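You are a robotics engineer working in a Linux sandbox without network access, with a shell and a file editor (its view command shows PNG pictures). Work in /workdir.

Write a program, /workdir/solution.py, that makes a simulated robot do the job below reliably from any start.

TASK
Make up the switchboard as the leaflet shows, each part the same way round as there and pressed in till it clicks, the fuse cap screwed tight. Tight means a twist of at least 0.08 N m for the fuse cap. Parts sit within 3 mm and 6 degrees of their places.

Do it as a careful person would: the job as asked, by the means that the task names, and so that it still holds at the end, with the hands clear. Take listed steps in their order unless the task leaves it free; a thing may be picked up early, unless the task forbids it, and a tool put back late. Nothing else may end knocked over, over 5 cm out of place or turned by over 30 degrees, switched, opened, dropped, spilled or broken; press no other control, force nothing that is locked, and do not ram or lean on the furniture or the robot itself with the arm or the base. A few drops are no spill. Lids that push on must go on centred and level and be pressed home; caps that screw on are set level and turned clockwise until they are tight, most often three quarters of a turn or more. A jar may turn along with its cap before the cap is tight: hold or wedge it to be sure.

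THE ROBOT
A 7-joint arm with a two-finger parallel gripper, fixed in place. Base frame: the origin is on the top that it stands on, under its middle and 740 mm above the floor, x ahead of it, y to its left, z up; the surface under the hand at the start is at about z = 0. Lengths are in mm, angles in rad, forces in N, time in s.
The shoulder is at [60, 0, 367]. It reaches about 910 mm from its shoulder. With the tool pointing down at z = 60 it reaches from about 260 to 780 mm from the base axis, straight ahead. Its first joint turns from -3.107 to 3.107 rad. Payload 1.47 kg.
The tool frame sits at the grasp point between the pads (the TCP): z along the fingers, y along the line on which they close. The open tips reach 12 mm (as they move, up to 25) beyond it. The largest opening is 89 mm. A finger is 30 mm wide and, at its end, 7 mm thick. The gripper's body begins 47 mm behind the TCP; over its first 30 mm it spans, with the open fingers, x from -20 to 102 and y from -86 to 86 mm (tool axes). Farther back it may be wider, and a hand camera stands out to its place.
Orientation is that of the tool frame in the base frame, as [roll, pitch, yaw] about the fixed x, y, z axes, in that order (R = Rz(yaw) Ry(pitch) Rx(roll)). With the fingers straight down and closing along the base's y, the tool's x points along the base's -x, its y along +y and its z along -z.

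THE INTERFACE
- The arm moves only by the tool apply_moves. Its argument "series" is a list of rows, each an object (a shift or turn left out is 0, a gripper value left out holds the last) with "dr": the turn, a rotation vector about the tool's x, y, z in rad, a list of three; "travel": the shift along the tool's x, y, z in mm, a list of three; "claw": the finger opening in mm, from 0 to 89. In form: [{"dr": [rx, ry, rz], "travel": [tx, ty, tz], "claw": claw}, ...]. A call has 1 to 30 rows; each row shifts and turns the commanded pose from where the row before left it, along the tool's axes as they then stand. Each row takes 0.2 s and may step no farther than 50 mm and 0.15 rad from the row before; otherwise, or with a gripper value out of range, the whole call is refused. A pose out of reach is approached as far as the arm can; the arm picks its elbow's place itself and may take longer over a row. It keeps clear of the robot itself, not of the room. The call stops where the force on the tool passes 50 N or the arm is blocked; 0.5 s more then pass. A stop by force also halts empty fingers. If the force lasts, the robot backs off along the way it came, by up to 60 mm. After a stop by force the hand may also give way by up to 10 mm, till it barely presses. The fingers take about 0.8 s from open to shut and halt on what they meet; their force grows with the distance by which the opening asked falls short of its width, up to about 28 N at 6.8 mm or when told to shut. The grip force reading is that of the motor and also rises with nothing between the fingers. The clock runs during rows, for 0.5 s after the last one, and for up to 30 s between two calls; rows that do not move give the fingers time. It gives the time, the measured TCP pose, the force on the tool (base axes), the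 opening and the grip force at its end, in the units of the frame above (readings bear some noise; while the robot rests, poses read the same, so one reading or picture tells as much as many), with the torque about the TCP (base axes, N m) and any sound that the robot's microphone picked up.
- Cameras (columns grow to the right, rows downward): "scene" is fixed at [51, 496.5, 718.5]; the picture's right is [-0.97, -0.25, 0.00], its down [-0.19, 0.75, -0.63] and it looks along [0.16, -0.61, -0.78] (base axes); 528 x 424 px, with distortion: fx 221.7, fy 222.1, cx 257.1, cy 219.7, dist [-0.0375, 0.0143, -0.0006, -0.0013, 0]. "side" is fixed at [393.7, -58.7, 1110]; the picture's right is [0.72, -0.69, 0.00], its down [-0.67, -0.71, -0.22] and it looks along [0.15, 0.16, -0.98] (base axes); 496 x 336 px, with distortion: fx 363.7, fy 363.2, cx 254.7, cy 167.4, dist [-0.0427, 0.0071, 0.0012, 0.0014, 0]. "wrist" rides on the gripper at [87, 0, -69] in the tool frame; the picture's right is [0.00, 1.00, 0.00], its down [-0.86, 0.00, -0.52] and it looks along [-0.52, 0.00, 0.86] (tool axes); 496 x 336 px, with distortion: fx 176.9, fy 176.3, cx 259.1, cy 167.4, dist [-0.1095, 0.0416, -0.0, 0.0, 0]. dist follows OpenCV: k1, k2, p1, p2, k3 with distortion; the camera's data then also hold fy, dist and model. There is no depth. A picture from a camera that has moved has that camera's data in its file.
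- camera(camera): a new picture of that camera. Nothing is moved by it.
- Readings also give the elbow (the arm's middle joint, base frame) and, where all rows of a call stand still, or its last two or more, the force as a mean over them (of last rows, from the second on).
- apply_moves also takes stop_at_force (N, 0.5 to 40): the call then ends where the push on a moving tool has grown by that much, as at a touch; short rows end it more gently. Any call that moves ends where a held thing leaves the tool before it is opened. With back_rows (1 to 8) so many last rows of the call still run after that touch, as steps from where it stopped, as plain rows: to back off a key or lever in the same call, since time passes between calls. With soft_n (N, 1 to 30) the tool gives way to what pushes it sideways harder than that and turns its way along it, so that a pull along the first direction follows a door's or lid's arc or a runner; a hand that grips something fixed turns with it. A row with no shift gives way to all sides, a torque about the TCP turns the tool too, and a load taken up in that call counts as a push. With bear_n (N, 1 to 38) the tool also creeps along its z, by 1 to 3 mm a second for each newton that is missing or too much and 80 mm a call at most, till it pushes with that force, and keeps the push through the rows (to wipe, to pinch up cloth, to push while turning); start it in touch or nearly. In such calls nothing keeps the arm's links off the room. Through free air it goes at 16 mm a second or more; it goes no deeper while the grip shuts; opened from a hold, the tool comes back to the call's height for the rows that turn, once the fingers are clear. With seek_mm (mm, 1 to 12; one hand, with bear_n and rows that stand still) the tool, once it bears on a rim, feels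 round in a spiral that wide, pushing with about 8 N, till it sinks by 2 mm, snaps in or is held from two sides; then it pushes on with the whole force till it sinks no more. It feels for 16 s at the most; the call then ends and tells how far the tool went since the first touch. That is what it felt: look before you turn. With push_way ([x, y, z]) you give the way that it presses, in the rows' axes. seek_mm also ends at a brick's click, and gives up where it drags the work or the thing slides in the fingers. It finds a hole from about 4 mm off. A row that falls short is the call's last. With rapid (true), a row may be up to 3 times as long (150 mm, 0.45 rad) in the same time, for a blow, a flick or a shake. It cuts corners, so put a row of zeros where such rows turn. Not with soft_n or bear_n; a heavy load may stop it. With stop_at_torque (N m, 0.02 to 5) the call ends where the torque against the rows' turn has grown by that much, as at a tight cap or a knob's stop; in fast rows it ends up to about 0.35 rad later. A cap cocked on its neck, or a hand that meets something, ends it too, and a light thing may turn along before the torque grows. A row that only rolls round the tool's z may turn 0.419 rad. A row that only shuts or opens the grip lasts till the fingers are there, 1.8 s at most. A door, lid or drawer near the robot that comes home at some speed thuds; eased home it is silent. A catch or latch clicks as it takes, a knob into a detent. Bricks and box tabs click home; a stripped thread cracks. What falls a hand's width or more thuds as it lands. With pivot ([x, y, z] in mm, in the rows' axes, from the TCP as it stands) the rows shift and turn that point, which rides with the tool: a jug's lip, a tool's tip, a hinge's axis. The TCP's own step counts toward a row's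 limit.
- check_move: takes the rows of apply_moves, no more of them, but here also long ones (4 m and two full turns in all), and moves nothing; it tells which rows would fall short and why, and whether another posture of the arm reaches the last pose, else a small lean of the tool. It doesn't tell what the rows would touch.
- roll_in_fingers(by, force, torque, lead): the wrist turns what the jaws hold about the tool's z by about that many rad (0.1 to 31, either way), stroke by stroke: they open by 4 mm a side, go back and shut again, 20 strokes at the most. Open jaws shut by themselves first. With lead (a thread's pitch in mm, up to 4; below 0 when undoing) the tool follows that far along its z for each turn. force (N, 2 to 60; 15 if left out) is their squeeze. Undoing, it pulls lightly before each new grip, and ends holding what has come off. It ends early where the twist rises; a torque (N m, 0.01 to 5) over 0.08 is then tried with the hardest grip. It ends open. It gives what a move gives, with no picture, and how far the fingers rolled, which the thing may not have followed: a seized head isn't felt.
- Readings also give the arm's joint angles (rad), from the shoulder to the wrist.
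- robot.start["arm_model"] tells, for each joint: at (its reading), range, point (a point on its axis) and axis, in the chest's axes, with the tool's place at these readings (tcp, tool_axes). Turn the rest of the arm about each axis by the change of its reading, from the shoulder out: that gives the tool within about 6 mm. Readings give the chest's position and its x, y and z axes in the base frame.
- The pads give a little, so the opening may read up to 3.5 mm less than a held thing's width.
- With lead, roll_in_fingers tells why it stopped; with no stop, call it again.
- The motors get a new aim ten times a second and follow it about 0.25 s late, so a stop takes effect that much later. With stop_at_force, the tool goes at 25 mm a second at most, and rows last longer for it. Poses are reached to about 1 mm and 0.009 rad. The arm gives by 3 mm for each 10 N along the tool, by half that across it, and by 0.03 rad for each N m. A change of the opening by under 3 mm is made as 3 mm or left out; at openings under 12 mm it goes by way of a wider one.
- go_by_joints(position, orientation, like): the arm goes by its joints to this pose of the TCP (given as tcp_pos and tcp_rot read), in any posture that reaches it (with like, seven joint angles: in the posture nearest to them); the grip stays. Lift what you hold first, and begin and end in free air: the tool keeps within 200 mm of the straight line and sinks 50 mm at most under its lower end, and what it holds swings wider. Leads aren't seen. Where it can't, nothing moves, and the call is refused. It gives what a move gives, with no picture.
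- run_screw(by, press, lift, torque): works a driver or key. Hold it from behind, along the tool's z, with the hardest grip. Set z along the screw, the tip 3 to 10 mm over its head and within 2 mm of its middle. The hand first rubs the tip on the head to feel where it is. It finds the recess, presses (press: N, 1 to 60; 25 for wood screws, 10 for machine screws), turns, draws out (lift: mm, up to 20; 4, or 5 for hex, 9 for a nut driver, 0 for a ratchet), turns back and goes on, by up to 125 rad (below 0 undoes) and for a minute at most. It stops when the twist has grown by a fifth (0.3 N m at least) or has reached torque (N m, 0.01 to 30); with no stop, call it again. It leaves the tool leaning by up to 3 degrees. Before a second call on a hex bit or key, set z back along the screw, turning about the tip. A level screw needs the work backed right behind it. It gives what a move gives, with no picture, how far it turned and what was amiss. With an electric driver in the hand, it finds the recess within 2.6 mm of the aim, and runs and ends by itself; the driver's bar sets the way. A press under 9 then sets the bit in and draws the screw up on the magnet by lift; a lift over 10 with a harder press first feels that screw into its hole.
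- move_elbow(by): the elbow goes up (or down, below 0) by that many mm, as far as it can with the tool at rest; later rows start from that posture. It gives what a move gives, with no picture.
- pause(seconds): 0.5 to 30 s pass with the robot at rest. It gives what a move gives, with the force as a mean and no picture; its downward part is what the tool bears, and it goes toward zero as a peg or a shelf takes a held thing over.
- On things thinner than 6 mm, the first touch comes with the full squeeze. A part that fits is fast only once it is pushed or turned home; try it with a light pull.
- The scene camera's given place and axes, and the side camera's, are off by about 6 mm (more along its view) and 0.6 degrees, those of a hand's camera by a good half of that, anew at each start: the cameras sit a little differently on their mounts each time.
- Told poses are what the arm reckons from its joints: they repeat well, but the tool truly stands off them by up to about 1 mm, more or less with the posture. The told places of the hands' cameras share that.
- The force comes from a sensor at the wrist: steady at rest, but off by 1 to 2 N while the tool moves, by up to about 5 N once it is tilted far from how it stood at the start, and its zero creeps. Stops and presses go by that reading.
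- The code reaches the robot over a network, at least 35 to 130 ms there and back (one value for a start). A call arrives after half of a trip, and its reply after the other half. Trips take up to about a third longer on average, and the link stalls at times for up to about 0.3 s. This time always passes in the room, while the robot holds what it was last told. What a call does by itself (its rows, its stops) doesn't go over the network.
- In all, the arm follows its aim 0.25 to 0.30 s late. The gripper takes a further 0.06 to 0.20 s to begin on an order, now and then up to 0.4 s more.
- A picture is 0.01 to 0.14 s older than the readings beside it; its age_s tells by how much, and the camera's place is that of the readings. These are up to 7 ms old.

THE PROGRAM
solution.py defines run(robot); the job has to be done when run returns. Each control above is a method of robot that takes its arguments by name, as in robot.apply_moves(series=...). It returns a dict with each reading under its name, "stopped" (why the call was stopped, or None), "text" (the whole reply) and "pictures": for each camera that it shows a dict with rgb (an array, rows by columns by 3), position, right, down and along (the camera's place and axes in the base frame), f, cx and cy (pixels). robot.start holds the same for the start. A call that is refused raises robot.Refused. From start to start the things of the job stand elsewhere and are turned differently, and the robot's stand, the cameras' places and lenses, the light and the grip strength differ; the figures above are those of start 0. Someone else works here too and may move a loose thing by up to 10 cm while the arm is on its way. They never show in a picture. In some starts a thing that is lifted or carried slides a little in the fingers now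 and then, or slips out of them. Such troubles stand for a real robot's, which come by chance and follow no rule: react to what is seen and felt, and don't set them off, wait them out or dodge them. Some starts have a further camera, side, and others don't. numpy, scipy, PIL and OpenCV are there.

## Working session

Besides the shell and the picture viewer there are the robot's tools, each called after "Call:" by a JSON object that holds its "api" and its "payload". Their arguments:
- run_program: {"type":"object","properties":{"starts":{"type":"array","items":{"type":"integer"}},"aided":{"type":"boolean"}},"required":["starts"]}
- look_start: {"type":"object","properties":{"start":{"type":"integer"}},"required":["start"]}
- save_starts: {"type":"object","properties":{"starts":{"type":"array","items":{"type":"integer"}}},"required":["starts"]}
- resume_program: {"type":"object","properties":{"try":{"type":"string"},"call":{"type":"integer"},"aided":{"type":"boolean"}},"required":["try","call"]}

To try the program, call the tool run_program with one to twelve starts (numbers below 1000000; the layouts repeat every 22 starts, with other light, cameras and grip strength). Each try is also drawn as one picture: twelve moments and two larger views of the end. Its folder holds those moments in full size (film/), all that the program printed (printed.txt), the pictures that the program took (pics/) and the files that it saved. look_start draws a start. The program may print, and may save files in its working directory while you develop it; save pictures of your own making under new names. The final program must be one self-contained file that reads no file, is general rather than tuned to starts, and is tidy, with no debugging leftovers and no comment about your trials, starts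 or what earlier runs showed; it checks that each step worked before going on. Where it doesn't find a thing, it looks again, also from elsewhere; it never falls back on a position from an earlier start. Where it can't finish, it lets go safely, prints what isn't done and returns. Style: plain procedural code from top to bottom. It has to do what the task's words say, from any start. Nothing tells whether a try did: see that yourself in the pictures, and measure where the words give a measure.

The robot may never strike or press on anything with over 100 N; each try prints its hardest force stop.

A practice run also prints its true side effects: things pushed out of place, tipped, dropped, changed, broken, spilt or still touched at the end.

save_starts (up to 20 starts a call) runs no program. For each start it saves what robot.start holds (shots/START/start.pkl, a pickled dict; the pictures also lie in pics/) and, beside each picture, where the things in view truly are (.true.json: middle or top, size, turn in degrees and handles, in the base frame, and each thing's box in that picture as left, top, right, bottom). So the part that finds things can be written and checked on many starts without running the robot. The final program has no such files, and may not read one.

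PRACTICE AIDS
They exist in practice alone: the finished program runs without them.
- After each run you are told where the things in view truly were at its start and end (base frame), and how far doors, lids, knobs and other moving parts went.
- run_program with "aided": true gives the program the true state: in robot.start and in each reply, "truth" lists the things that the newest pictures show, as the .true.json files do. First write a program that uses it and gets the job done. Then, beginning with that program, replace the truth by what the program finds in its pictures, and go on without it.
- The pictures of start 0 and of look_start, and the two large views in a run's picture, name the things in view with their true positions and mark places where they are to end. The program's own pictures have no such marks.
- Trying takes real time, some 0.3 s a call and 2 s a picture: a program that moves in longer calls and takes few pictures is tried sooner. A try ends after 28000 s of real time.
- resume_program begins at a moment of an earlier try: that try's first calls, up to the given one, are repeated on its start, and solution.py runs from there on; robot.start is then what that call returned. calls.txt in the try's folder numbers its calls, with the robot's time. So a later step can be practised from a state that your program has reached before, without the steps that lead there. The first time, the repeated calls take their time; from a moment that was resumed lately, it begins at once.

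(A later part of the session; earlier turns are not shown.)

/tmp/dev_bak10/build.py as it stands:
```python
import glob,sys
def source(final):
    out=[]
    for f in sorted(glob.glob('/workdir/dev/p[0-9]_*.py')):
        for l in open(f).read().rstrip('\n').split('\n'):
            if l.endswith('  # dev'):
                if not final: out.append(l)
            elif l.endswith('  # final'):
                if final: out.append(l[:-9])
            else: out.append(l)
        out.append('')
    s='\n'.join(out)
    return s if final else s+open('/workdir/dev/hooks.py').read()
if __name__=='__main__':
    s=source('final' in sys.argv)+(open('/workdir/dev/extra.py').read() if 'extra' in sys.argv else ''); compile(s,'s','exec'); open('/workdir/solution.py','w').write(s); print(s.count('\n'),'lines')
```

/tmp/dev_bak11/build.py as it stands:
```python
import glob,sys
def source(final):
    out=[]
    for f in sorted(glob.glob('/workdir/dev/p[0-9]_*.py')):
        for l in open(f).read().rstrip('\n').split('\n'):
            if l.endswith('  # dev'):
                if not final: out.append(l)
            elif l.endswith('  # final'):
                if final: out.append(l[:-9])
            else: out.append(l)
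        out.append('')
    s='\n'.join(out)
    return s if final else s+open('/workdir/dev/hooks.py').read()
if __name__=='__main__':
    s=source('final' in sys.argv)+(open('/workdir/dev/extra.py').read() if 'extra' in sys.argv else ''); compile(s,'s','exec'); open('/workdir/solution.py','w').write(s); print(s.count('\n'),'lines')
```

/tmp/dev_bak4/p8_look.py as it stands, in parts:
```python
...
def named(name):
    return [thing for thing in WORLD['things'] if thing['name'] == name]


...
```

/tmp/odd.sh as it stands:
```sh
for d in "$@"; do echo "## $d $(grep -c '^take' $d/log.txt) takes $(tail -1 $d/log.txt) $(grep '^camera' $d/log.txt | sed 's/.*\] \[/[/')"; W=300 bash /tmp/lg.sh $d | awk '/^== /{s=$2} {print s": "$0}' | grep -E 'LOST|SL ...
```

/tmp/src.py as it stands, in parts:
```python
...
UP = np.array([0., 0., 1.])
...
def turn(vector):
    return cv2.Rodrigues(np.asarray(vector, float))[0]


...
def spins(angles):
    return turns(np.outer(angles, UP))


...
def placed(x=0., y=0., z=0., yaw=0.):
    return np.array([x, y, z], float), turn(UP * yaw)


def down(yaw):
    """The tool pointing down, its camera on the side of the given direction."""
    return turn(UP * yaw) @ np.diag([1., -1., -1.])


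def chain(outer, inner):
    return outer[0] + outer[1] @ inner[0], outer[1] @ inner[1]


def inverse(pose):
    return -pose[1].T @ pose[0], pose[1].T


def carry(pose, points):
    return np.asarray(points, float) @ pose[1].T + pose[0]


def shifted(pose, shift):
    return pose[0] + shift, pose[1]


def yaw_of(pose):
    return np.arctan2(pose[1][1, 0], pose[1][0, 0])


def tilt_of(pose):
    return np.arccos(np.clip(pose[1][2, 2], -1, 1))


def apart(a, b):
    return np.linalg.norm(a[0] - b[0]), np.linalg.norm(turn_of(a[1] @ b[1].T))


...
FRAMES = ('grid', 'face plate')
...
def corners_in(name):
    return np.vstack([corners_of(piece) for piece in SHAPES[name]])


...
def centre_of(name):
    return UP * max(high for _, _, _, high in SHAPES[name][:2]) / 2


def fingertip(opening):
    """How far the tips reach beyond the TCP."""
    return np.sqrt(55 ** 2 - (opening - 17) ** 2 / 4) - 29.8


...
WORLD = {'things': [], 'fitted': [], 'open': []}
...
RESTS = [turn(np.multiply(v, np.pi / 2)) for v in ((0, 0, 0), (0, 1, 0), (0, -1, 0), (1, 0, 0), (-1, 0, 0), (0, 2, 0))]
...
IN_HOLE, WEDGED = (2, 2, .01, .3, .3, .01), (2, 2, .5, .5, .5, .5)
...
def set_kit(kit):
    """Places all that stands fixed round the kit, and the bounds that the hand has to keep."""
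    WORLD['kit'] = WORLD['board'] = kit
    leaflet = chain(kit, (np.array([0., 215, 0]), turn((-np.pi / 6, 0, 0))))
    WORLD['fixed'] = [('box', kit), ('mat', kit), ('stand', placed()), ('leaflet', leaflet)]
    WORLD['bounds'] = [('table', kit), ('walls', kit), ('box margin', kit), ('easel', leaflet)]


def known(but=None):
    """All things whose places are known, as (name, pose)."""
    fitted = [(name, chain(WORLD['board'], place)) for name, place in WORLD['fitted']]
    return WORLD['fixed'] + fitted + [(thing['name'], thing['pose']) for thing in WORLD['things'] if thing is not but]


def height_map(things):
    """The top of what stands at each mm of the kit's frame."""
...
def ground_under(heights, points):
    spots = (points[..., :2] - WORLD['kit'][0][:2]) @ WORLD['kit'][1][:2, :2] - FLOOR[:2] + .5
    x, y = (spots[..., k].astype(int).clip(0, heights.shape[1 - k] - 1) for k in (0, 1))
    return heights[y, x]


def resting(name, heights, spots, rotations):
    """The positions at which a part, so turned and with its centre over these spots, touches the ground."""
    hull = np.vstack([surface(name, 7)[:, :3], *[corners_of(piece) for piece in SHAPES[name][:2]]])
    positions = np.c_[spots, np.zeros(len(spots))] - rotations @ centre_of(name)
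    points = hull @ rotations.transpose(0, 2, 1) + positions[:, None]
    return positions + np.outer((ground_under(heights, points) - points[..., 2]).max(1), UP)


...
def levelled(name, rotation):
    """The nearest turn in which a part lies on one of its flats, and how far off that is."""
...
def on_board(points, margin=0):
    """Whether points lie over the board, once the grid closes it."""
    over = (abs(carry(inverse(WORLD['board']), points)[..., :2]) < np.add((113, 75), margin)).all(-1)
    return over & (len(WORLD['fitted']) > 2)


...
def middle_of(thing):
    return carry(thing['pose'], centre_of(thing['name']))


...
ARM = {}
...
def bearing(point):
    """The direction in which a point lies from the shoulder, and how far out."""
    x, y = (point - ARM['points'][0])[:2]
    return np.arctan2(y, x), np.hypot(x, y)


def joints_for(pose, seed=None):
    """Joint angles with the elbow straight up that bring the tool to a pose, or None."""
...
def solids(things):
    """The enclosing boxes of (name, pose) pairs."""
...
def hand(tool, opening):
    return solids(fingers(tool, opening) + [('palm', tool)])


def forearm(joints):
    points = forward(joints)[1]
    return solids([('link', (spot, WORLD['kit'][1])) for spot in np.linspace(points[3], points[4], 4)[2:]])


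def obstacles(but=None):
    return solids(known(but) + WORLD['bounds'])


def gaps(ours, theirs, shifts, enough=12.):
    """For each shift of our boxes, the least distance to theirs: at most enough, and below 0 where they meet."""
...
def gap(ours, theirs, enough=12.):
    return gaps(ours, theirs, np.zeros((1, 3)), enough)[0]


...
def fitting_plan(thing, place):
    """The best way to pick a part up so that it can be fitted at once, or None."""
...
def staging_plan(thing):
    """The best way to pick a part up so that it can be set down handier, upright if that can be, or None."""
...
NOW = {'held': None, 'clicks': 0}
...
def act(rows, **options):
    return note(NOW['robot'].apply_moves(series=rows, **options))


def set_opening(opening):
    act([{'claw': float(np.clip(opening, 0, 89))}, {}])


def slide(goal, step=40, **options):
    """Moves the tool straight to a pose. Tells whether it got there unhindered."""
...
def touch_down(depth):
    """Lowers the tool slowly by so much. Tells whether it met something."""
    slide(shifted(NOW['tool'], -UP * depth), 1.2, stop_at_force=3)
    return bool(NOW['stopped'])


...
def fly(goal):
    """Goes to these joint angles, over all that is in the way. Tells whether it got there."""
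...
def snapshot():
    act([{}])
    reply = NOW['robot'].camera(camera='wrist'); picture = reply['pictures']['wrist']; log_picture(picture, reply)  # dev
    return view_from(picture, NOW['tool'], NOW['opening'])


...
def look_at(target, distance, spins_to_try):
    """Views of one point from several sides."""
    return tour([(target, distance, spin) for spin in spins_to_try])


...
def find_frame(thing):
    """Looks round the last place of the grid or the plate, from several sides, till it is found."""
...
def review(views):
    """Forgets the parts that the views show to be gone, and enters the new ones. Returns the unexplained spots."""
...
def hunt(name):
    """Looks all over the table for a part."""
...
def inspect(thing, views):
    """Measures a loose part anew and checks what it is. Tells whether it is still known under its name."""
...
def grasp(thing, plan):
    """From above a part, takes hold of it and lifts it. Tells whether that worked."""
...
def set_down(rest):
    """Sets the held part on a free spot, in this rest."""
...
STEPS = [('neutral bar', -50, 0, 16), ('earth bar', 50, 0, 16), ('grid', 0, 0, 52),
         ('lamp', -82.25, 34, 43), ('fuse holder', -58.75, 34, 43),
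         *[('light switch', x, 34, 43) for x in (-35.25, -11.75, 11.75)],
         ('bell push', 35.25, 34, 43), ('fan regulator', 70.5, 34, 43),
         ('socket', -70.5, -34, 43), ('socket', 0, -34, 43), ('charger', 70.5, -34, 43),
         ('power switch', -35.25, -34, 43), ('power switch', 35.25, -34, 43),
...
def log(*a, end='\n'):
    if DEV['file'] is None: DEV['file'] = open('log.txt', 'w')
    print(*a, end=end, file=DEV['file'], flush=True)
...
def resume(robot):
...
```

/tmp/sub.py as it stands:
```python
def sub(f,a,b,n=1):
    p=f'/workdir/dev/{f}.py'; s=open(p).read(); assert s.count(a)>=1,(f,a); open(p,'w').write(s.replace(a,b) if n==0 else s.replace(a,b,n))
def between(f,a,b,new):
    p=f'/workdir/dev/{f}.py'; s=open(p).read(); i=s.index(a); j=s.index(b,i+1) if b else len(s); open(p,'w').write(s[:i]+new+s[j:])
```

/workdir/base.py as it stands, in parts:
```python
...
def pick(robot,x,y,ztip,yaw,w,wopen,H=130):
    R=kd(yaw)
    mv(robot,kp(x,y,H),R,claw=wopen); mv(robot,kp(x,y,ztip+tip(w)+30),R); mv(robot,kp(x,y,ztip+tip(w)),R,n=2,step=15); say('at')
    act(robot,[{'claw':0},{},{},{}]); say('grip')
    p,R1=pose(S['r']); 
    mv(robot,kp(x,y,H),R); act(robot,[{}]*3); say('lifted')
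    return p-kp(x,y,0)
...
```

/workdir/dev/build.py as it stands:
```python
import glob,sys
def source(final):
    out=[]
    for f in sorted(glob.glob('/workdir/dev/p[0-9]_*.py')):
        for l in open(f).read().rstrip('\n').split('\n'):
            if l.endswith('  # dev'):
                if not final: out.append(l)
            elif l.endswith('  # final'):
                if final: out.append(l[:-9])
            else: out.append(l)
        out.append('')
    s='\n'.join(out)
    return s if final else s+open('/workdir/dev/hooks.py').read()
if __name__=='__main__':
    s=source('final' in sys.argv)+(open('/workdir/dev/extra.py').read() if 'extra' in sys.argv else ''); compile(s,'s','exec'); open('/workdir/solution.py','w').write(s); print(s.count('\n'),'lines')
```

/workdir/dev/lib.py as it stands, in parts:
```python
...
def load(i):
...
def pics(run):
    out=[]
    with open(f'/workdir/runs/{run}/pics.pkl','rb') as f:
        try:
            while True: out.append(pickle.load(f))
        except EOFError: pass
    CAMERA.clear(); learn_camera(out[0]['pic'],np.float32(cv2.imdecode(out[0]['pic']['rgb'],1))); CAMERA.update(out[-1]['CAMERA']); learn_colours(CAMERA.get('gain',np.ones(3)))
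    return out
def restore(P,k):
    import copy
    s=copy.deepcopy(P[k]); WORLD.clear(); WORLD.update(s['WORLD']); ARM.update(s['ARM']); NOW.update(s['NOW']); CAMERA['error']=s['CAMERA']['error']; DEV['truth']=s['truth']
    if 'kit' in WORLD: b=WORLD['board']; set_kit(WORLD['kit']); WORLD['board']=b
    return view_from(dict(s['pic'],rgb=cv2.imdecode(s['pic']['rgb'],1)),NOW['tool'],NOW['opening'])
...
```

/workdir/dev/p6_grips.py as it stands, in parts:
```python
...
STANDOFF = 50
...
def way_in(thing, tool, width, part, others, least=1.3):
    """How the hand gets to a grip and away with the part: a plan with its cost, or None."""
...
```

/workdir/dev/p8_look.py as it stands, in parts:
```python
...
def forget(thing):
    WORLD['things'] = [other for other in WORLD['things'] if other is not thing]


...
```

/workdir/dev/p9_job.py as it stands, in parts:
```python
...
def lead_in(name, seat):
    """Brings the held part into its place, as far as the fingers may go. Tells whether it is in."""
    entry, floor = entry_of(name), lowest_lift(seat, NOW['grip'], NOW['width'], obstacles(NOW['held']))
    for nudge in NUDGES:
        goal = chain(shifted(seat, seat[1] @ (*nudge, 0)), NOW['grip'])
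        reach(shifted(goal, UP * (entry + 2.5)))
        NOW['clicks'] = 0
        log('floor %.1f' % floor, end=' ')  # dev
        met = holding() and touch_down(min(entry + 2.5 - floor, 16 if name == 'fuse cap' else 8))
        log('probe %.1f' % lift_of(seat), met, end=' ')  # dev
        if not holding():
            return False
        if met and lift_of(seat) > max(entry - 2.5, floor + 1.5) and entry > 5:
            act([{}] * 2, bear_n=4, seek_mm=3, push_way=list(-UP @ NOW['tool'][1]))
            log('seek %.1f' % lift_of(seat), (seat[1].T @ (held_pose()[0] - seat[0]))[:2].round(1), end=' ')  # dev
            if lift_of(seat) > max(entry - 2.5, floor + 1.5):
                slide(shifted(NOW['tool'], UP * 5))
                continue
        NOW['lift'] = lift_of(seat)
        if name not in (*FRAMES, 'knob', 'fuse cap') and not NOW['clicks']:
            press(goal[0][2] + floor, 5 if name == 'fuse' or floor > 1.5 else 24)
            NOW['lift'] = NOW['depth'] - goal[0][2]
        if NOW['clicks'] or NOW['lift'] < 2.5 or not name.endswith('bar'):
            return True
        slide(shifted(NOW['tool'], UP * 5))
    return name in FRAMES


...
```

View /tmp/a.png

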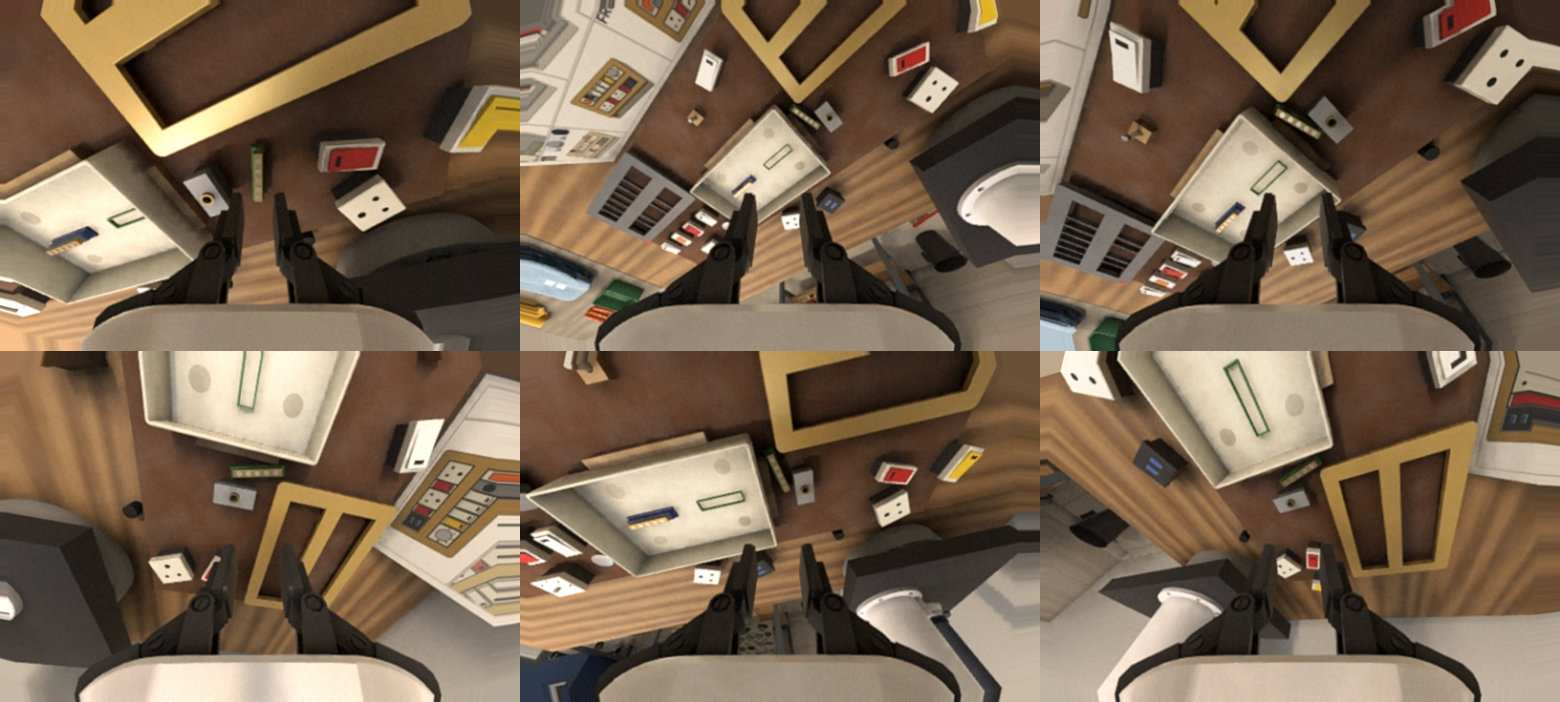

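```bash
cd /workdir/dev; sed -n '/^def take/,/^# -----/p' p9_job.py p7_move.py p8_look.py | head -70; cat > c28.py <<'E'
from lib import *
P=pics('047_start254'); v=restore(P,27); t=named('earth bar')[0]; place=placed(50,0,16)
own=solids([(t['name'],t['pose'])])
for o in WORLD['things']:
    g=gap(own,solids([(o['name'],o['pose'])]),60)
    if g<60 and o is not t: print(o['name'],g)
h=named('fuse holder')[0]; t0=time.time(); p=staging_plan(h); print('holder',p and (p['cost'],p['width']),time.time()-t0)
forget(h); p=fitting_plan(t,place); print('fit',p and p['cost']); p=staging_plan(t); print('stage',p and (p['cost'],p['width'],p['opening']))
E
python3 c28.py; cd ..; C=150 bash /tmp/odd.sh runs/047_start{169,34,36,298,211,282,276,262,253,267,255} | grep -v "thumb lift 1\.\|SLID"
```

```text
def take(name, place):
    """One try at getting a part into a grip in which it can be fitted. Returns that grip's plan, or None."""
    if not named(name):
        hunt(name)
    if name in FRAMES and named(name)[0].get('tried'):
        find_frame(*named(name))
    plans = [(fitting_plan(thing, place), thing) for thing in named(name)]
    plan, thing = min(plans, key=lambda pair: (not on_board(middle_of(pair[1])),
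                                               pair[0]['cost'] if pair[0] else 20 + tilt_of(pair[1]['pose'])))
    views = []
    if name not in FRAMES and (not plan or plan['cost'] > 4):
        views = look_at(middle_of(thing), 200, (-1.3, 1.3)) or look_at(middle_of(thing), 230, (-.7, .7))
        if views and not inspect(thing, views):
            return None
        plan = fitting_plan(thing, place)
        if not plan or plan['cost'] > 4 and name != 'fuse':
            plan = staging_plan(thing) or plan
    if not plan:
        log('NO PLAN', name)  # dev
        if thing.get('play') == WEDGED:
            forget(thing)
        review(look_at(middle_of(thing), 230, (-.7, .7)))
        return None
    log('take', name, 'stage %d' % np.degrees(tilt_of(plan['rest'])) if 'rest' in plan else 'fit', 'cost %.1f lean %d open %d' % (plan['cost'], np.degrees(np.arccos(-plan['tool'][1][2, 2].clip(-1, 1))), plan['opening']))  # dev
    before = thing['pose']
    if not fly(plan['hover']):
        thing.setdefault('tried', []).append(plan['tool'])
        return None
    set_opening(plan['opening'])
    if not inspect(thing, [snapshot(), *views]):
        return None
    change = chain(thing['pose'], inverse(before))
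    tool = chain(change, plan['tool'])
    distance, angle = apart(tool, plan['tool'])
    part = chain(tool, inverse(plan['grip']))
    fresh = distance < 8 and angle < .2 and way_in(thing, tool, plan['width'], part, obstacles(thing), .5)
    if not fresh or not grasp(thing, {**plan, 'tool': tool, 'way': fresh['way']}):
        return None
    if 'rest' in plan:
        set_down(plan['rest'])
        return None
    return plan


# ---------------------------------------------------------------- fitting
face plate 2.6585824061752703
fuse holder 4.123907301944918
holder (np.float64(0.287849972211592), np.float64(45.0)) 0.32169651985168457
fit None
stage None
## runs/047_start169 26 takes END t=1134 real 2134 [1.68 1.67 1.76] 19
## runs/047_start34 23 takes END t=1086 real 1995 [1.32 1.37 1.45] 19
0: #13 inspect neutral bar {}
18: refused [-1.    0.03 -0.14  2.6  -0.03  1.1  -0.74] [-1.04  0.18  0.    2.72 -0.04  0.88 -0.02] it found no way there; nothing moved
18: refused [-0.96  0.11 -0.13  2.66 -0.02  1.   -0.39] [-1.04  0.18  0.    2.72 -0.04  0.88 -0.02] it found no way there; nothing moved
18: refused [-0.93  0.14 -0.13  2.69 -0.02  0.93 -0.21] [-1.04  0.18  0.    2.72 -0.04  0.88 -0.02] it found no way there; nothing moved
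18: refused [-0.92  0.16 -0.13  2.7  -0.02  0.91 -0.13] [-1.04  0.18  0.    2.72 -0.04  0.88 -0.02] it found no way there; nothing moved
18: [out of reach, approached as far as the arm can: row 2 (row 2: the arm would meet the robot] #68 grip 0.83 0.83  [ 0.   0.6 -1. ] [0. 1. 0.] set d
   width grasp True [ 0.6  0.9 -0.6] 0.0 of 12.0
## runs/047_start36 23 takes END t=1118 real 2007 [0.96 0.9  0.84] 19
## runs/047_start298 22 takes END t=1115 real 2004 [1.16 1.1  1.08] 19
18: refused [-1.03  0.04 -0.13  2.59 -0.03  1.11 -0.74] [-1.04  0.18  0.    2.71 -0.05  0.89 -0.02] it found no way there; nothing moved
18: refused [-0.98  0.11 -0.11  2.66 -0.03  1.   -0.39] [-1.04  0.18  0.    2.71 -0.05  0.89 -0.02] it found no way there; nothing moved
18: refused [-0.95  0.15 -0.11  2.68 -0.03  0.94 -0.21] [-1.04  0.18  0.    2.71 -0.05  0.89 -0.02] it found no way there; nothing moved
18: refused [-0.94  0.16 -0.11  2.7  -0.03  0.91 -0.13] [-1.04  0.18  0.    2.71 -0.05  0.89 -0.02] it found no way there; nothing moved
18: NO PLAN fuse cap
18: [out of reach, approached as far as the arm can: row 2 (row 2: the arm would meet the robot] #67 grip 0.84 0.89  [-1.2  0.6  1. ] [0. 2. 0.] set d
## runs/047_start211 25 takes END t=1178 real 2222 [0.96 0.94 0.94] 19
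10: grasp False [ 0.4 -0.5 11.9] 61.5 of 45.0
11: #47 inspect socket {}
## runs/047_start282 27 takes END t=1279 real 2233 [1.08 1.   0.96] 19
9: #50 #51 inspect fan regulator {}
   width grasp True [-0.1  0.6 -0.2] 0.0 of 45.0
## runs/047_start276 27 takes END t=1212 real 2233 [0.87 0.81 0.79] 19
: #0 kit match 46.4201
14: #48 inspect power switch {}
15: #57 grip 0.83 0.75  [0.  0.5 0.6] [-0.  0.  0.] floor 10.5 probe 10.3 False thumb 9.4 drag [ 0.5 -1.   1.1] stopped in row 2: it sank and bears ag
18: refused [-1.02  0.04 -0.13  2.6  -0.03  1.11 -0.74] [-1.05  0.18  0.    2.72 -0.04  0.88 -0.01] it found no way there; nothing moved
18: refused [-0.98  0.11 -0.12  2.66 -0.03  1.   -0.38] [-1.05  0.18  0.    2.72 -0.04  0.88 -0.01] it found no way there; nothing moved
18: refused [-0.96  0.15 -0.12  2.68 -0.02  0.94 -0.21] [-1.05  0.18  0.    2.72 -0.04  0.88 -0.01] it found no way there; nothing moved
18: refused [-0.94  0.16 -0.12  2.7  -0.02  0.91 -0.12] [-1.05  0.18  0.    2.72 -0.04  0.88 -0.01] it found no way there; nothing moved
18: [out of reach, approached as far as the arm can: row 2 (row 2: the arm would meet the robot] [stop: the held thing left the tool; the commanded po
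18: [stop: the held thing left the tool; the commanded pose is now the measured one] LOST fuse cap 0.0 [-164. -183.   48.]
18:     moved 5.7 2.6° t0
   width grasp True [ 0.2  0.4 -0.6] 0.0 of 45.0
## runs/047_start262 27 takes END t=1233 real 2265 [1.03 1.02 1.02] 19
## runs/047_start253 33 takes END t=1422 real 2345 [1.04 1.06 1.05] 19
14:     moved 7.5 18.6° t84
18:     moved 9.9 69.8° t42
18:     moved 9.7 68.1° t110
18:     moved 6.6 21.5° t89
18:     moved 18.4 180.0° t179
   width grasp True [-0.2  0.1 -0. ] 50.0 of 45.0
   width grasp True [-0.1  0.8  0. ] 50.0 of 45.0
## runs/047_start267 28 takes END t=1297 real 2259 [0.99 0.95 0.91] 19
2: [stop: stopped in row 3: the held thing left the tool; the commanded pose is now the measured one] LOST grid 30.0 [-254.  127.   69.]
## runs/047_start255 24 takes END t=1116 real 2055 [0.99 0.91 0.85] 19
```

```bash
cd /workdir; sed -n '/^def lift_of/,/^def press_home/p' dev/p9_job.py; sed -n '/^def fingertip/,/^def learn_camera/p;/^def down/,/^def chain/p;/^def bearing/,/^def own_boxes/p' final_v1.py; grep -l "^def take" dev/p*.py; cat dev/mk_resume.py dev/resume.txt; sed -n '/^def run/,$p' dev/p9_job.py; grep -n "" runs/047_start254/calls.txt | sed -n '60,100p' | cut -d: -f2 | tr '\n' ';'
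```

```text
def lift_of(seat):
    return held_pose()[0][2] - seat[0][2]


def thumb(name, seat, limit):
    """Feels for a part in its place and presses it, beside any stem or raised end. Tells whether it is home."""
    opening, aside = 20 if name == 'fan regulator' else 0, (4, -6, 0) if size_of(name)[0] == 23 else (0, 0, 0)
    top = max(high for _, outline, _, high in SHAPES[name][:1 if opening else None] if outline[:, 1].min() < 1)
    spot = carry(seat, (0, 0, top + fingertip(opening))) + WORLD['board'][1] @ aside
    postures = [joints_for((spot + UP * 45, WORLD['board'][1] @ down(yaw))) for yaw in (0, np.pi)]
    joints = min((joints for joints in postures if joints is not None),
                 key=lambda joints: abs(joints[6] - NOW['joints'][6]))
    hover = forward(joints)[0]
    if (apart(NOW['tool'], hover)[0] > 80 or apart(NOW['tool'], hover)[1] > .5) and not fly(joints):
        return False
    set_opening(opening)
    reach((spot + UP * (NOW['lift'] + 4), hover[1]))
    met = touch_down(NOW['lift'] + 9)
    NOW['lift'] = NOW['tool'][0][2] - spot[2]
    log('thumb %.1f' % NOW['lift'], end=' ')  # dev
    if met and NOW['lift'] < entry_of(name) + 2:
        if name == 'face plate' and NOW['lift'] > 4:
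            act([{}] * 2, bear_n=6, seek_mm=6)
            log('drag', (NOW['tool'][0] - spot).round(1), NOW['stopped'], end=' ')  # dev
        press(spot[2] - 3, limit)
        NOW['lift'] = NOW['depth'] - spot[2]
    slide(hover)
    log('thumb lift %.1f' % NOW['lift'])  # dev
    return -2.8 < NOW['lift'] < (3 if NOW['clicks'] or name == 'fuse' else .6)


def press_home(name, seat):
def down(yaw):
    """The tool pointing down, its camera on the side of the given direction."""
    return turn(UP * yaw) @ np.diag([1., -1., -1.])


def chain(outer, inner):
def fingertip(opening):
    """How far the tips reach beyond the TCP."""
    return np.sqrt(55 ** 2 - (opening - 17) ** 2 / 4) - 29.8


def fingers(tool, opening):
    return [('finger', chain(tool, placed(0, side * opening / 2, fingertip(opening), np.pi * (side < 0))))
            for side in (1, -1)]


# ---------------------------------------------------------------- pictures

SIZE = (544, 368)
CAMERA = {'error': np.zeros(6)}


def learn_camera(picture, rgb):
def bearing(point):
    """The direction in which a point lies from the shoulder, and how far out."""
    x, y = (point - ARM['points'][0])[:2]
    return np.arctan2(y, x), np.hypot(x, y)


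def joints_for(pose, seed=None):
    """Joint angles with the elbow straight up that bring the tool to a pose, or None."""
    position, axes = pose
    if seed is None:
        way = bearing(position - 167 * axes[:, 2])[0]
        spin = np.arctan2(axes[1, 0] + axes[0, 1], axes[0, 0] - axes[1, 1])
        seed = way, .2, 0, 1.8, 0, 1.2, (way - spin + np.pi) % (2 * np.pi) - np.pi
    joints = np.array(seed, float)
    for _ in range(25):
        tool, points, ways = forward(joints)
        miss = np.r_[(position - tool[0]) / 300, cv2.Rodrigues(axes @ tool[1].T)[0].ravel()]
        if np.linalg.norm(miss) < 1e-3:
            return joints
        slopes = np.vstack([np.cross(ways, tool[0] - points).T / 300, ways.T])[:, STEERED]
        step = np.linalg.solve(slopes.T @ slopes + 1e-3 * np.eye(6), slopes.T @ miss)
        joints[STEERED] += step * min(1, .5 / abs(step).max())
        joints = joints.clip(*ARM['limits'].T)
    return None


def own_boxes(name):
dev/p9_job.py
from lib import *
run=sys.argv[1]
s=pickle.load(open(f'/workdir/runs/{run}/step3.pkl','rb')); W=s['WORLD']
name,place=W['fitted'].pop(); W['open'].insert(0,'grid'); seat=chain(W['board'],place)
W['things'].append({'name':'grid','pose':seat,'options':{'grid':(9,seat)},'play':IN_HOLE})
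s['missed']=seat; s['stop']=4
pickle.dump(s,open('/tmp/res.pkl','wb')); open('/workdir/dev/resume.txt','w').write('/tmp/res.pkl')
/tmp/res.pkldef run(robot):
    """Finds the parts and fits them one after the other."""
    NOW['robot'] = robot
    note(robot.start)
    read_arm(robot.start)  # final
    if 'arm_model' in robot.start: read_arm(robot.start)  # dev
    WORLD['open'] = [name for name, *_ in STEPS]
    try:
        survey()  # final
        for name, *spot in STEPS:  # final
        if not resume(robot):  # dev
            survey()  # dev
        for name, *spot in STEPS[len(WORLD['fitted']):]:  # dev
            log_step(name)  # dev
            fit(name, placed(*spot))
        print('The switchboard is made up.')
    except Exception as trouble:
        import traceback; isinstance(trouble, RuntimeError) or log(traceback.format_exc())  # dev
        print('Stopped: %s. Not fitted: %s.' % (trouble, ', '.join(WORLD['open'])))
    withdraw()
    log_end()  # dev
60 98.4 s go_by_joints;61 100.0 s go_by_joints;62 100.9 s apply_moves;63 101.7 s apply_moves;64 101.8 s camera;65 105.3 s apply_moves;66 106.7 s apply_moves;67 107.8 s apply_moves;68 109.6 s go_by_joints;69 111.0 s apply_moves;70 111.9 s apply_moves;71 114.2 s go_by_joints;72 115.0 s apply_moves;73 115.1 s camera;74 117.4 s go_by_joints;75 118.2 s apply_moves;76 118.2 s camera;77 120.5 s go_by_joints;78 121.3 s apply_moves;79 121.3 s camera;80 127.5 s go_by_joints;81 128.2 s apply_moves;82 128.3 s camera;83 131.0 s go_by_joints;84 131.8 s apply_moves;85 131.8 s camera;86 137.5 s go_by_joints;87 138.3 s apply_moves;88 138.3 s camera;89 141.1 s go_by_joints;90 141.9 s apply_moves;91 141.9 s camera;92 147.6 s go_by_joints;93 148.4 s apply_moves;94 148.4 s camera;95 152.4 s go_by_joints;96 153.2 s apply_moves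;97 153.3 s camera;98 163.2 s go_by_joints;99 164.0 s apply_moves;100 164.0 s camera;
```

```bash
cd /workdir/dev; mkdir -p /workdir/bak; cp p[0-9]_*.py /workdir/bak/; python3 - <<'E'
exec(open('/tmp/sub.py').read())
s=open('/workdir/dev/p6_grips.py').read().rstrip('\n')
s+='''


def drawing_plan(thing):
    """How the shut fingertips on its top can draw a part to more room: the tool's pose and the shift, or None."""
    name, others, heights, middle = thing['name'], obstacles(thing), height_map(known(thing)), middle_of(thing)
    own, ground = solids([(name, shifted(thing['pose'], 2 * UP))]), ground_under(heights, middle)
    top = carry(thing['pose'], corners_in(name))[:, 2].max()
    patch = np.c_[np.mgrid[-52:53:4, -52:53:4].reshape(2, -1).T, np.zeros(27 * 27)]
    shifts = [length * axes[:, 0] for length in (25, 45, 70) for axes in spins(np.arange(16) * np.pi / 8)]

    def cost(shift):
        rises = (ground_under(heights, middle + shift + patch) - ground).clip(0, 50)
        crowd = np.average(rises, weights=(55 - np.linalg.norm(patch, axis=1)).clip(0))
        return crowd + .03 * max(abs(bearing(middle + shift)[1] - 480) - 120, 0) + .01 * np.linalg.norm(shift)

    for shift in sorted((shift for shift in shifts if cost(shift) < cost(0 * UP) - .3), key=cost):
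        path = np.outer(np.linspace(0, 1, 12), shift)
        room = gaps(own, others, path)
        if room.min() < np.clip(room[0], -2, 1) - .5 or ground_under(heights, middle + shift) != ground:
            continue
        for aside, yaw in itertools.product((0, 5, 10), (0, .4, -.4, .8, -.8, 1.2, -1.2, 1.6, -1.6)):
            spot = np.r_[(middle + shift * aside / np.linalg.norm(shift))[:2], top + fingertip(0)]
            tool = spot, down(bearing(spot)[0] + yaw)
            postures = [joints_for(shifted(tool, step)) for step in (shift, 0 * UP, STANDOFF * UP)]
            if all(joints is not None and gap(forearm(joints), others) > 8 for joints in postures):
                if gaps(hand(tool, 0), others, np.vstack([path - 2 * UP, np.outer((15, 30), UP)])).min() > 1:
                    return {'tool': tool, 'hover': postures[2], 'shift': shift}
    return None
'''
open('/workdir/dev/p6_grips.py','w').write(s)
between('p9_job','def take(name, place):','# ---------------------------------------------------------------- fitting','''def pick(thing, plan, views=()):
    """Takes a part as planned, after a last look, and sets it down if the plan says so. Tells whether it is held."""
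    log('take', thing['name'], 'stage %d' % np.degrees(tilt_of(plan['rest'])) if 'rest' in plan else 'fit', 'cost %.1f lean %d open %d' % (plan['cost'], np.degrees(np.arccos(-plan['tool'][1][2, 2].clip(-1, 1))), plan['opening']))  # dev
    before = thing['pose']
    if not fly(plan['hover']):
        thing.setdefault('tried', []).append(plan['tool'])
        return False
    set_opening(plan['opening'])
    if not inspect(thing, [snapshot(), *views]):
        return False
    change = chain(thing['pose'], inverse(before))
    tool = chain(change, plan['tool'])
    distance, angle = apart(tool, plan['tool'])
    part = chain(tool, inverse(plan['grip']))
    fresh = distance < 8 and angle < .2 and way_in(thing, tool, plan['width'], part, obstacles(thing), .5)
    if not fresh or not grasp(thing, {**plan, 'tool': tool, 'way': fresh['way']}):
        return False
    if 'rest' in plan:
        set_down(plan['rest'])
    return NOW['held'] is not None


def draw_out(thing):
    """Draws a part out of a cramped spot, with the shut fingertips on its top."""
    plan = drawing_plan(thing)
    log('draw', thing['name'], plan and plan['shift'].round())  # dev
    if plan and fly(plan['hover']):
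        set_opening(0)
        if slide(shifted(plan['tool'], 5 * UP), 5, stop_at_force=6) and touch_down(12):
            start = NOW['tool']
            act([{}] * 2, bear_n=5)
            slide(shifted(NOW['tool'], plan['shift']), 4, stop_at_force=12)
            log('drawn', (NOW['tool'][0] - start[0]).round(1), NOW['force'], NOW['stopped'])  # dev
            thing['pose'] = shifted(thing['pose'], (NOW['tool'][0] - start[0]) * (1, 1, 0))
        slide(shifted(NOW['tool'], STANDOFF * UP))


def make_room(thing):
    """Frees a part that no grip can get at: sets aside a loose part that crowds it, or else draws it out."""
    own = solids([(thing['name'], thing['pose'])])
    for other in WORLD['things']:
        loose = other is not thing and other['name'] not in (*FRAMES, 'fuse')
        plan = loose and gap(own, solids([(other['name'], other['pose'])]), 15) < 15 and staging_plan(other)
        if plan:
            pick(other, plan)
            return
    draw_out(thing)


def take(name, place):
    """One try at getting a part into a grip in which it can be fitted. Returns that grip's plan, or None."""
    if not named(name):
        hunt(name)
    if name in FRAMES and named(name)[0].get('tried'):
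        find_frame(*named(name))
    plans = [(fitting_plan(thing, place), thing) for thing in named(name)]
    plan, thing = min(plans, key=lambda pair: (not on_board(middle_of(pair[1])),
                                               pair[0]['cost'] if pair[0] else 20 + tilt_of(pair[1]['pose'])))
    views = []
    if name not in FRAMES and (not plan or plan['cost'] > 4):
        views = look_at(middle_of(thing), 200, (-1.3, 1.3)) or look_at(middle_of(thing), 230, (-.7, .7))
        if views and not inspect(thing, views):
            return None
        plan = fitting_plan(thing, place)
        if not plan or plan['cost'] > 4 and name != 'fuse':
            plan = staging_plan(thing) or plan
    if plan:
        return plan if pick(thing, plan, views) else None
    log('NO PLAN', name)  # dev
    NOW['stuck'] += 1
    if NOW['stuck'] > 1 and thing.get('play') != IN_HOLE and not on_board(middle_of(thing)):
        make_room(thing)
    if thing.get('play') == WEDGED:
        forget(thing)
    review(look_at(middle_of(thing), 230, (-.7, .7)))
    return None


''')
sub('p9_job',"    NOW['clicks'] = 0\n    for _ in range(15):","    NOW['clicks'] = NOW['stuck'] = 0\n    for _ in range(20):")
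E
cat > c28.py <<'E'
from lib import *
P=pics('047_start254'); v=restore(P,27); t=named('earth bar')[0]; place=placed(50,0,16)
for k in range(2):
    t0=time.time(); p=drawing_plan(t); print(p and (WORLD['kit'][1].T@p['shift']).round(),time.time()-t0)
    if p:
        old=t['pose']; t['pose']=shifted(old,p['shift']); q=fitting_plan(t,place); print('fit',q and q['cost']); q=staging_plan(t); print('stage',q and q['cost']); t['pose']=old
    if k==0: forget(named('fuse holder')[0])
E
python3 c28.py
```

```text
None 0.03296995162963867
[ 32. -32.   0.] 0.027468204498291016
fit -0.27251690332589196
stage 0.4421770147519794
```

```bash
cd /workdir/dev; python3 - <<'E'
from lib import *
P=pics('047_start254'); s={k:P[24][k] for k in ('WORLD','ARM','CAMERA','NOW')}; s['stop']=5
pickle.dump(s,open('/tmp/res.pkl','wb')); open('/workdir/dev/resume.txt','w').write('/tmp/res.pkl')
E
cat > c29.py <<'E'
# random drops: how often is there no grip, and does making room help
from lib import *
import copy,io,collections
rng=np.random.default_rng(int(sys.argv[1])); runs=sorted(glob.glob('/workdir/runs/04[17]_*')); C=collections.Counter(); t0=time.time()
while time.time()-t0<float(sys.argv[2]):
    run=runs[rng.integers(len(runs))]; k=int(rng.choice([0,1,0,1,*range(3,15),16,17,18,16,17,18]))
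    if not os.path.exists(f'{run}/step{k}.pkl'): continue
    s=pickle.load(open(f'{run}/step{k}.pkl','rb')); WORLD.clear(); WORLD.update(s['WORLD']); ARM.update(s['ARM']); NOW.update(s['NOW']); b=WORLD['board']; set_kit(WORLD['kit']); WORLD['board']=b
    name,*spot=STEPS[k]; place=placed(*spot)
    if not named(name): continue
    t=named(name)[0]; H=height_map(known(t)); a=middle_of(t); b=chain(WORLD['board'],place)[0]
    for _ in range(50):
        xy=(a+(b-a)*rng.random()+rng.normal(size=3)*25)[:2]
        rest=RESTS[1] if name=='fuse' else RESTS[rng.choice([0,0,0,1,2,3,4])] if not name.endswith('bar') else RESTS[0]
        R=levelled(name,turn(UP*rng.uniform(0,7))@rest)[0]; pose=(resting(name,H,xy[None],R[None])[0],R)
        pts=carry(pose,corners_in(name)); g=ground_under(H,pts)
        if np.ptp(g)<.5 and pts[:,2].min()<g.max()+1 and g.max()<16 and not on_board(carry(pose,centre_of(name))) and gap(solids([(name,shifted(pose,UP))]),obstacles(t))>.3: break
    else: continue
    t.update(pose=pose,play=None,tried=[]); steps=''; at=carry(inverse(WORLD['kit']),middle_of(t)).round()
    for _ in range(6):
        if fitting_plan(t,place) or staging_plan(t): steps+='!'; break
        own=solids([(name,t['pose'])])
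        o=[o for o in WORLD['things'] if o is not t and o['name'] not in (*FRAMES,'fuse') and gap(own,solids([(o['name'],o['pose'])]),15)<15 and staging_plan(o)]
        if o: forget(o[0]); steps+='n'; continue
        p=drawing_plan(t)
        if not p: steps+='X'; break
        t['pose']=shifted(t['pose'],p['shift']); steps+='d'
    C[steps]+=1
    if steps!='!': print(run[-8:],name,at,'t%d'%np.degrees(tilt_of(pose)),'yaw %d'%np.degrees(yaw_of(chain(inverse(WORLD['kit']),pose))),steps,flush=True)
print(C)
E
cd ..; python3 dev/build.py; cd dev; (OMP_NUM_THREADS=1 python3 c29.py 1 200 > /tmp/mc1.txt 2>&1 & OMP_NUM_THREADS=1 python3 c29.py 2 200 > /tmp/mc2.txt 2>&1 ; wait); cat /tmp/mc1.txt /tmp/mc2.txt | cut -c1-110
```

```text
2067 lines
start168 light switch [-256.   -6.   23.] t84 yaw 81 n!
_start34 fuse [ -6. 108.  15.] t90 yaw 31 d!
start211 fuse [ 19. 108.  15.] t90 yaw 13 d!
Counter({'!': 172, 'd!': 2, 'n!': 1})
start158 light switch [-142.   14.   34.] t84 yaw 15 d!
start171 fuse [-20. 111.  15.] t90 yaw 39 d!
start262 fan regulator [-153.   23.   34.] t84 yaw -13 d!
start211 earth bar [91. 36. 24.] t0 yaw 84 d!
start168 fuse [-15. 168.  15.] t90 yaw -20 d!
start158 bell push [147. -21.  34.] t84 yaw -154 n!
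Counter({'!': 210, 'd!': 5, 'n!': 1})
```

Call:
{"api": "resume_program", "payload": {"try": "047_start254", "call": 100}}

```text
start 254: the program ran to its end; ended at 447 s after 195 calls; force stops 0; side effects: none; picture: runs/048_start254/film.png
truly, at the start (base frame, mm): cartridge fuse middle [360.0, -414.0, 28.0], turned 180.0 degrees; neutral bar middle [403.0, -418.0, 21.0], turned 107.0 degrees; earth bar middle [150.0, -260.0, 21.0], turned 67.0 degrees; grey grid middle [615.0, -391.0, 26.0], turned 180.0 degrees; indicator lamp middle [631.0, -269.0, 29.0], turned 180.0 degrees; fuse holder middle [195.0, -269.0, 30.0], turned 180.0 degrees; light switch middle [525.0, -269.0, 30.0], turned 180.0 degrees; light switch middle [684.0, -269.0, 30.0], turned 180.0 degrees; light switch middle [283.0, -434.0, 30.0], turned 107.0 degrees; bell push middle [-18.0, -250.0, 30.0], turned 159.0 degrees; fan regulator middle [607.0, -191.0, 32.0], turned 180.0 degrees; socket module middle [396.0, -120.0, 16.0], turned -120.0 degrees; socket module middle [60.0, -196.0, 28.0], turned -67.0 degrees; charger module middle [296.0, -105.0, 16.0], turned -162.0 degrees; power switch middle [578.0, -269.0, 30.0], turned 180.0 degrees; power switch middle [71.0, -258.0, 30.0], turned -109.0 degrees
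truly, at the end (base frame, mm): cartridge fuse middle [360.0, -414.0, 28.0], turned 180.0 degrees; neutral bar middle [411.0, -264.0, 25.0], turned 0.0 degrees; earth bar middle [311.0, -264.0, 25.0], turned 0.0 degrees; grey grid middle [361.0, -264.0, 59.0], turned 180.0 degrees; indicator lamp middle [443.0, -298.0, 61.0], turned 180.0 degrees; fuse holder middle [419.0, -298.0, 62.0], turned 180.0 degrees; light switch middle [525.0, -269.0, 30.0], turned 180.0 degrees; light switch middle [684.0, -269.0, 30.0], turned 180.0 degrees; light switch middle [283.0, -434.0, 30.0], turned 107.0 degrees; bell push middle [-18.0, -250.0, 30.0], turned 158.0 degrees; fan regulator middle [607.0, -191.0, 32.0], turned 180.0 degrees; socket module middle [396.0, -120.0, 16.0], turned -120.0 degrees; socket module middle [60.0, -196.0, 28.0], turned -67.0 degrees; charger module middle [296.0, -105.0, 16.0], turned -162.0 degrees; power switch middle [578.0, -269.0, 30.0], turned 180.0 degrees; power switch middle [71.0, -258.0, 30.0], turned -109.0 degrees
The switchboard is made up.
fitted 5
```

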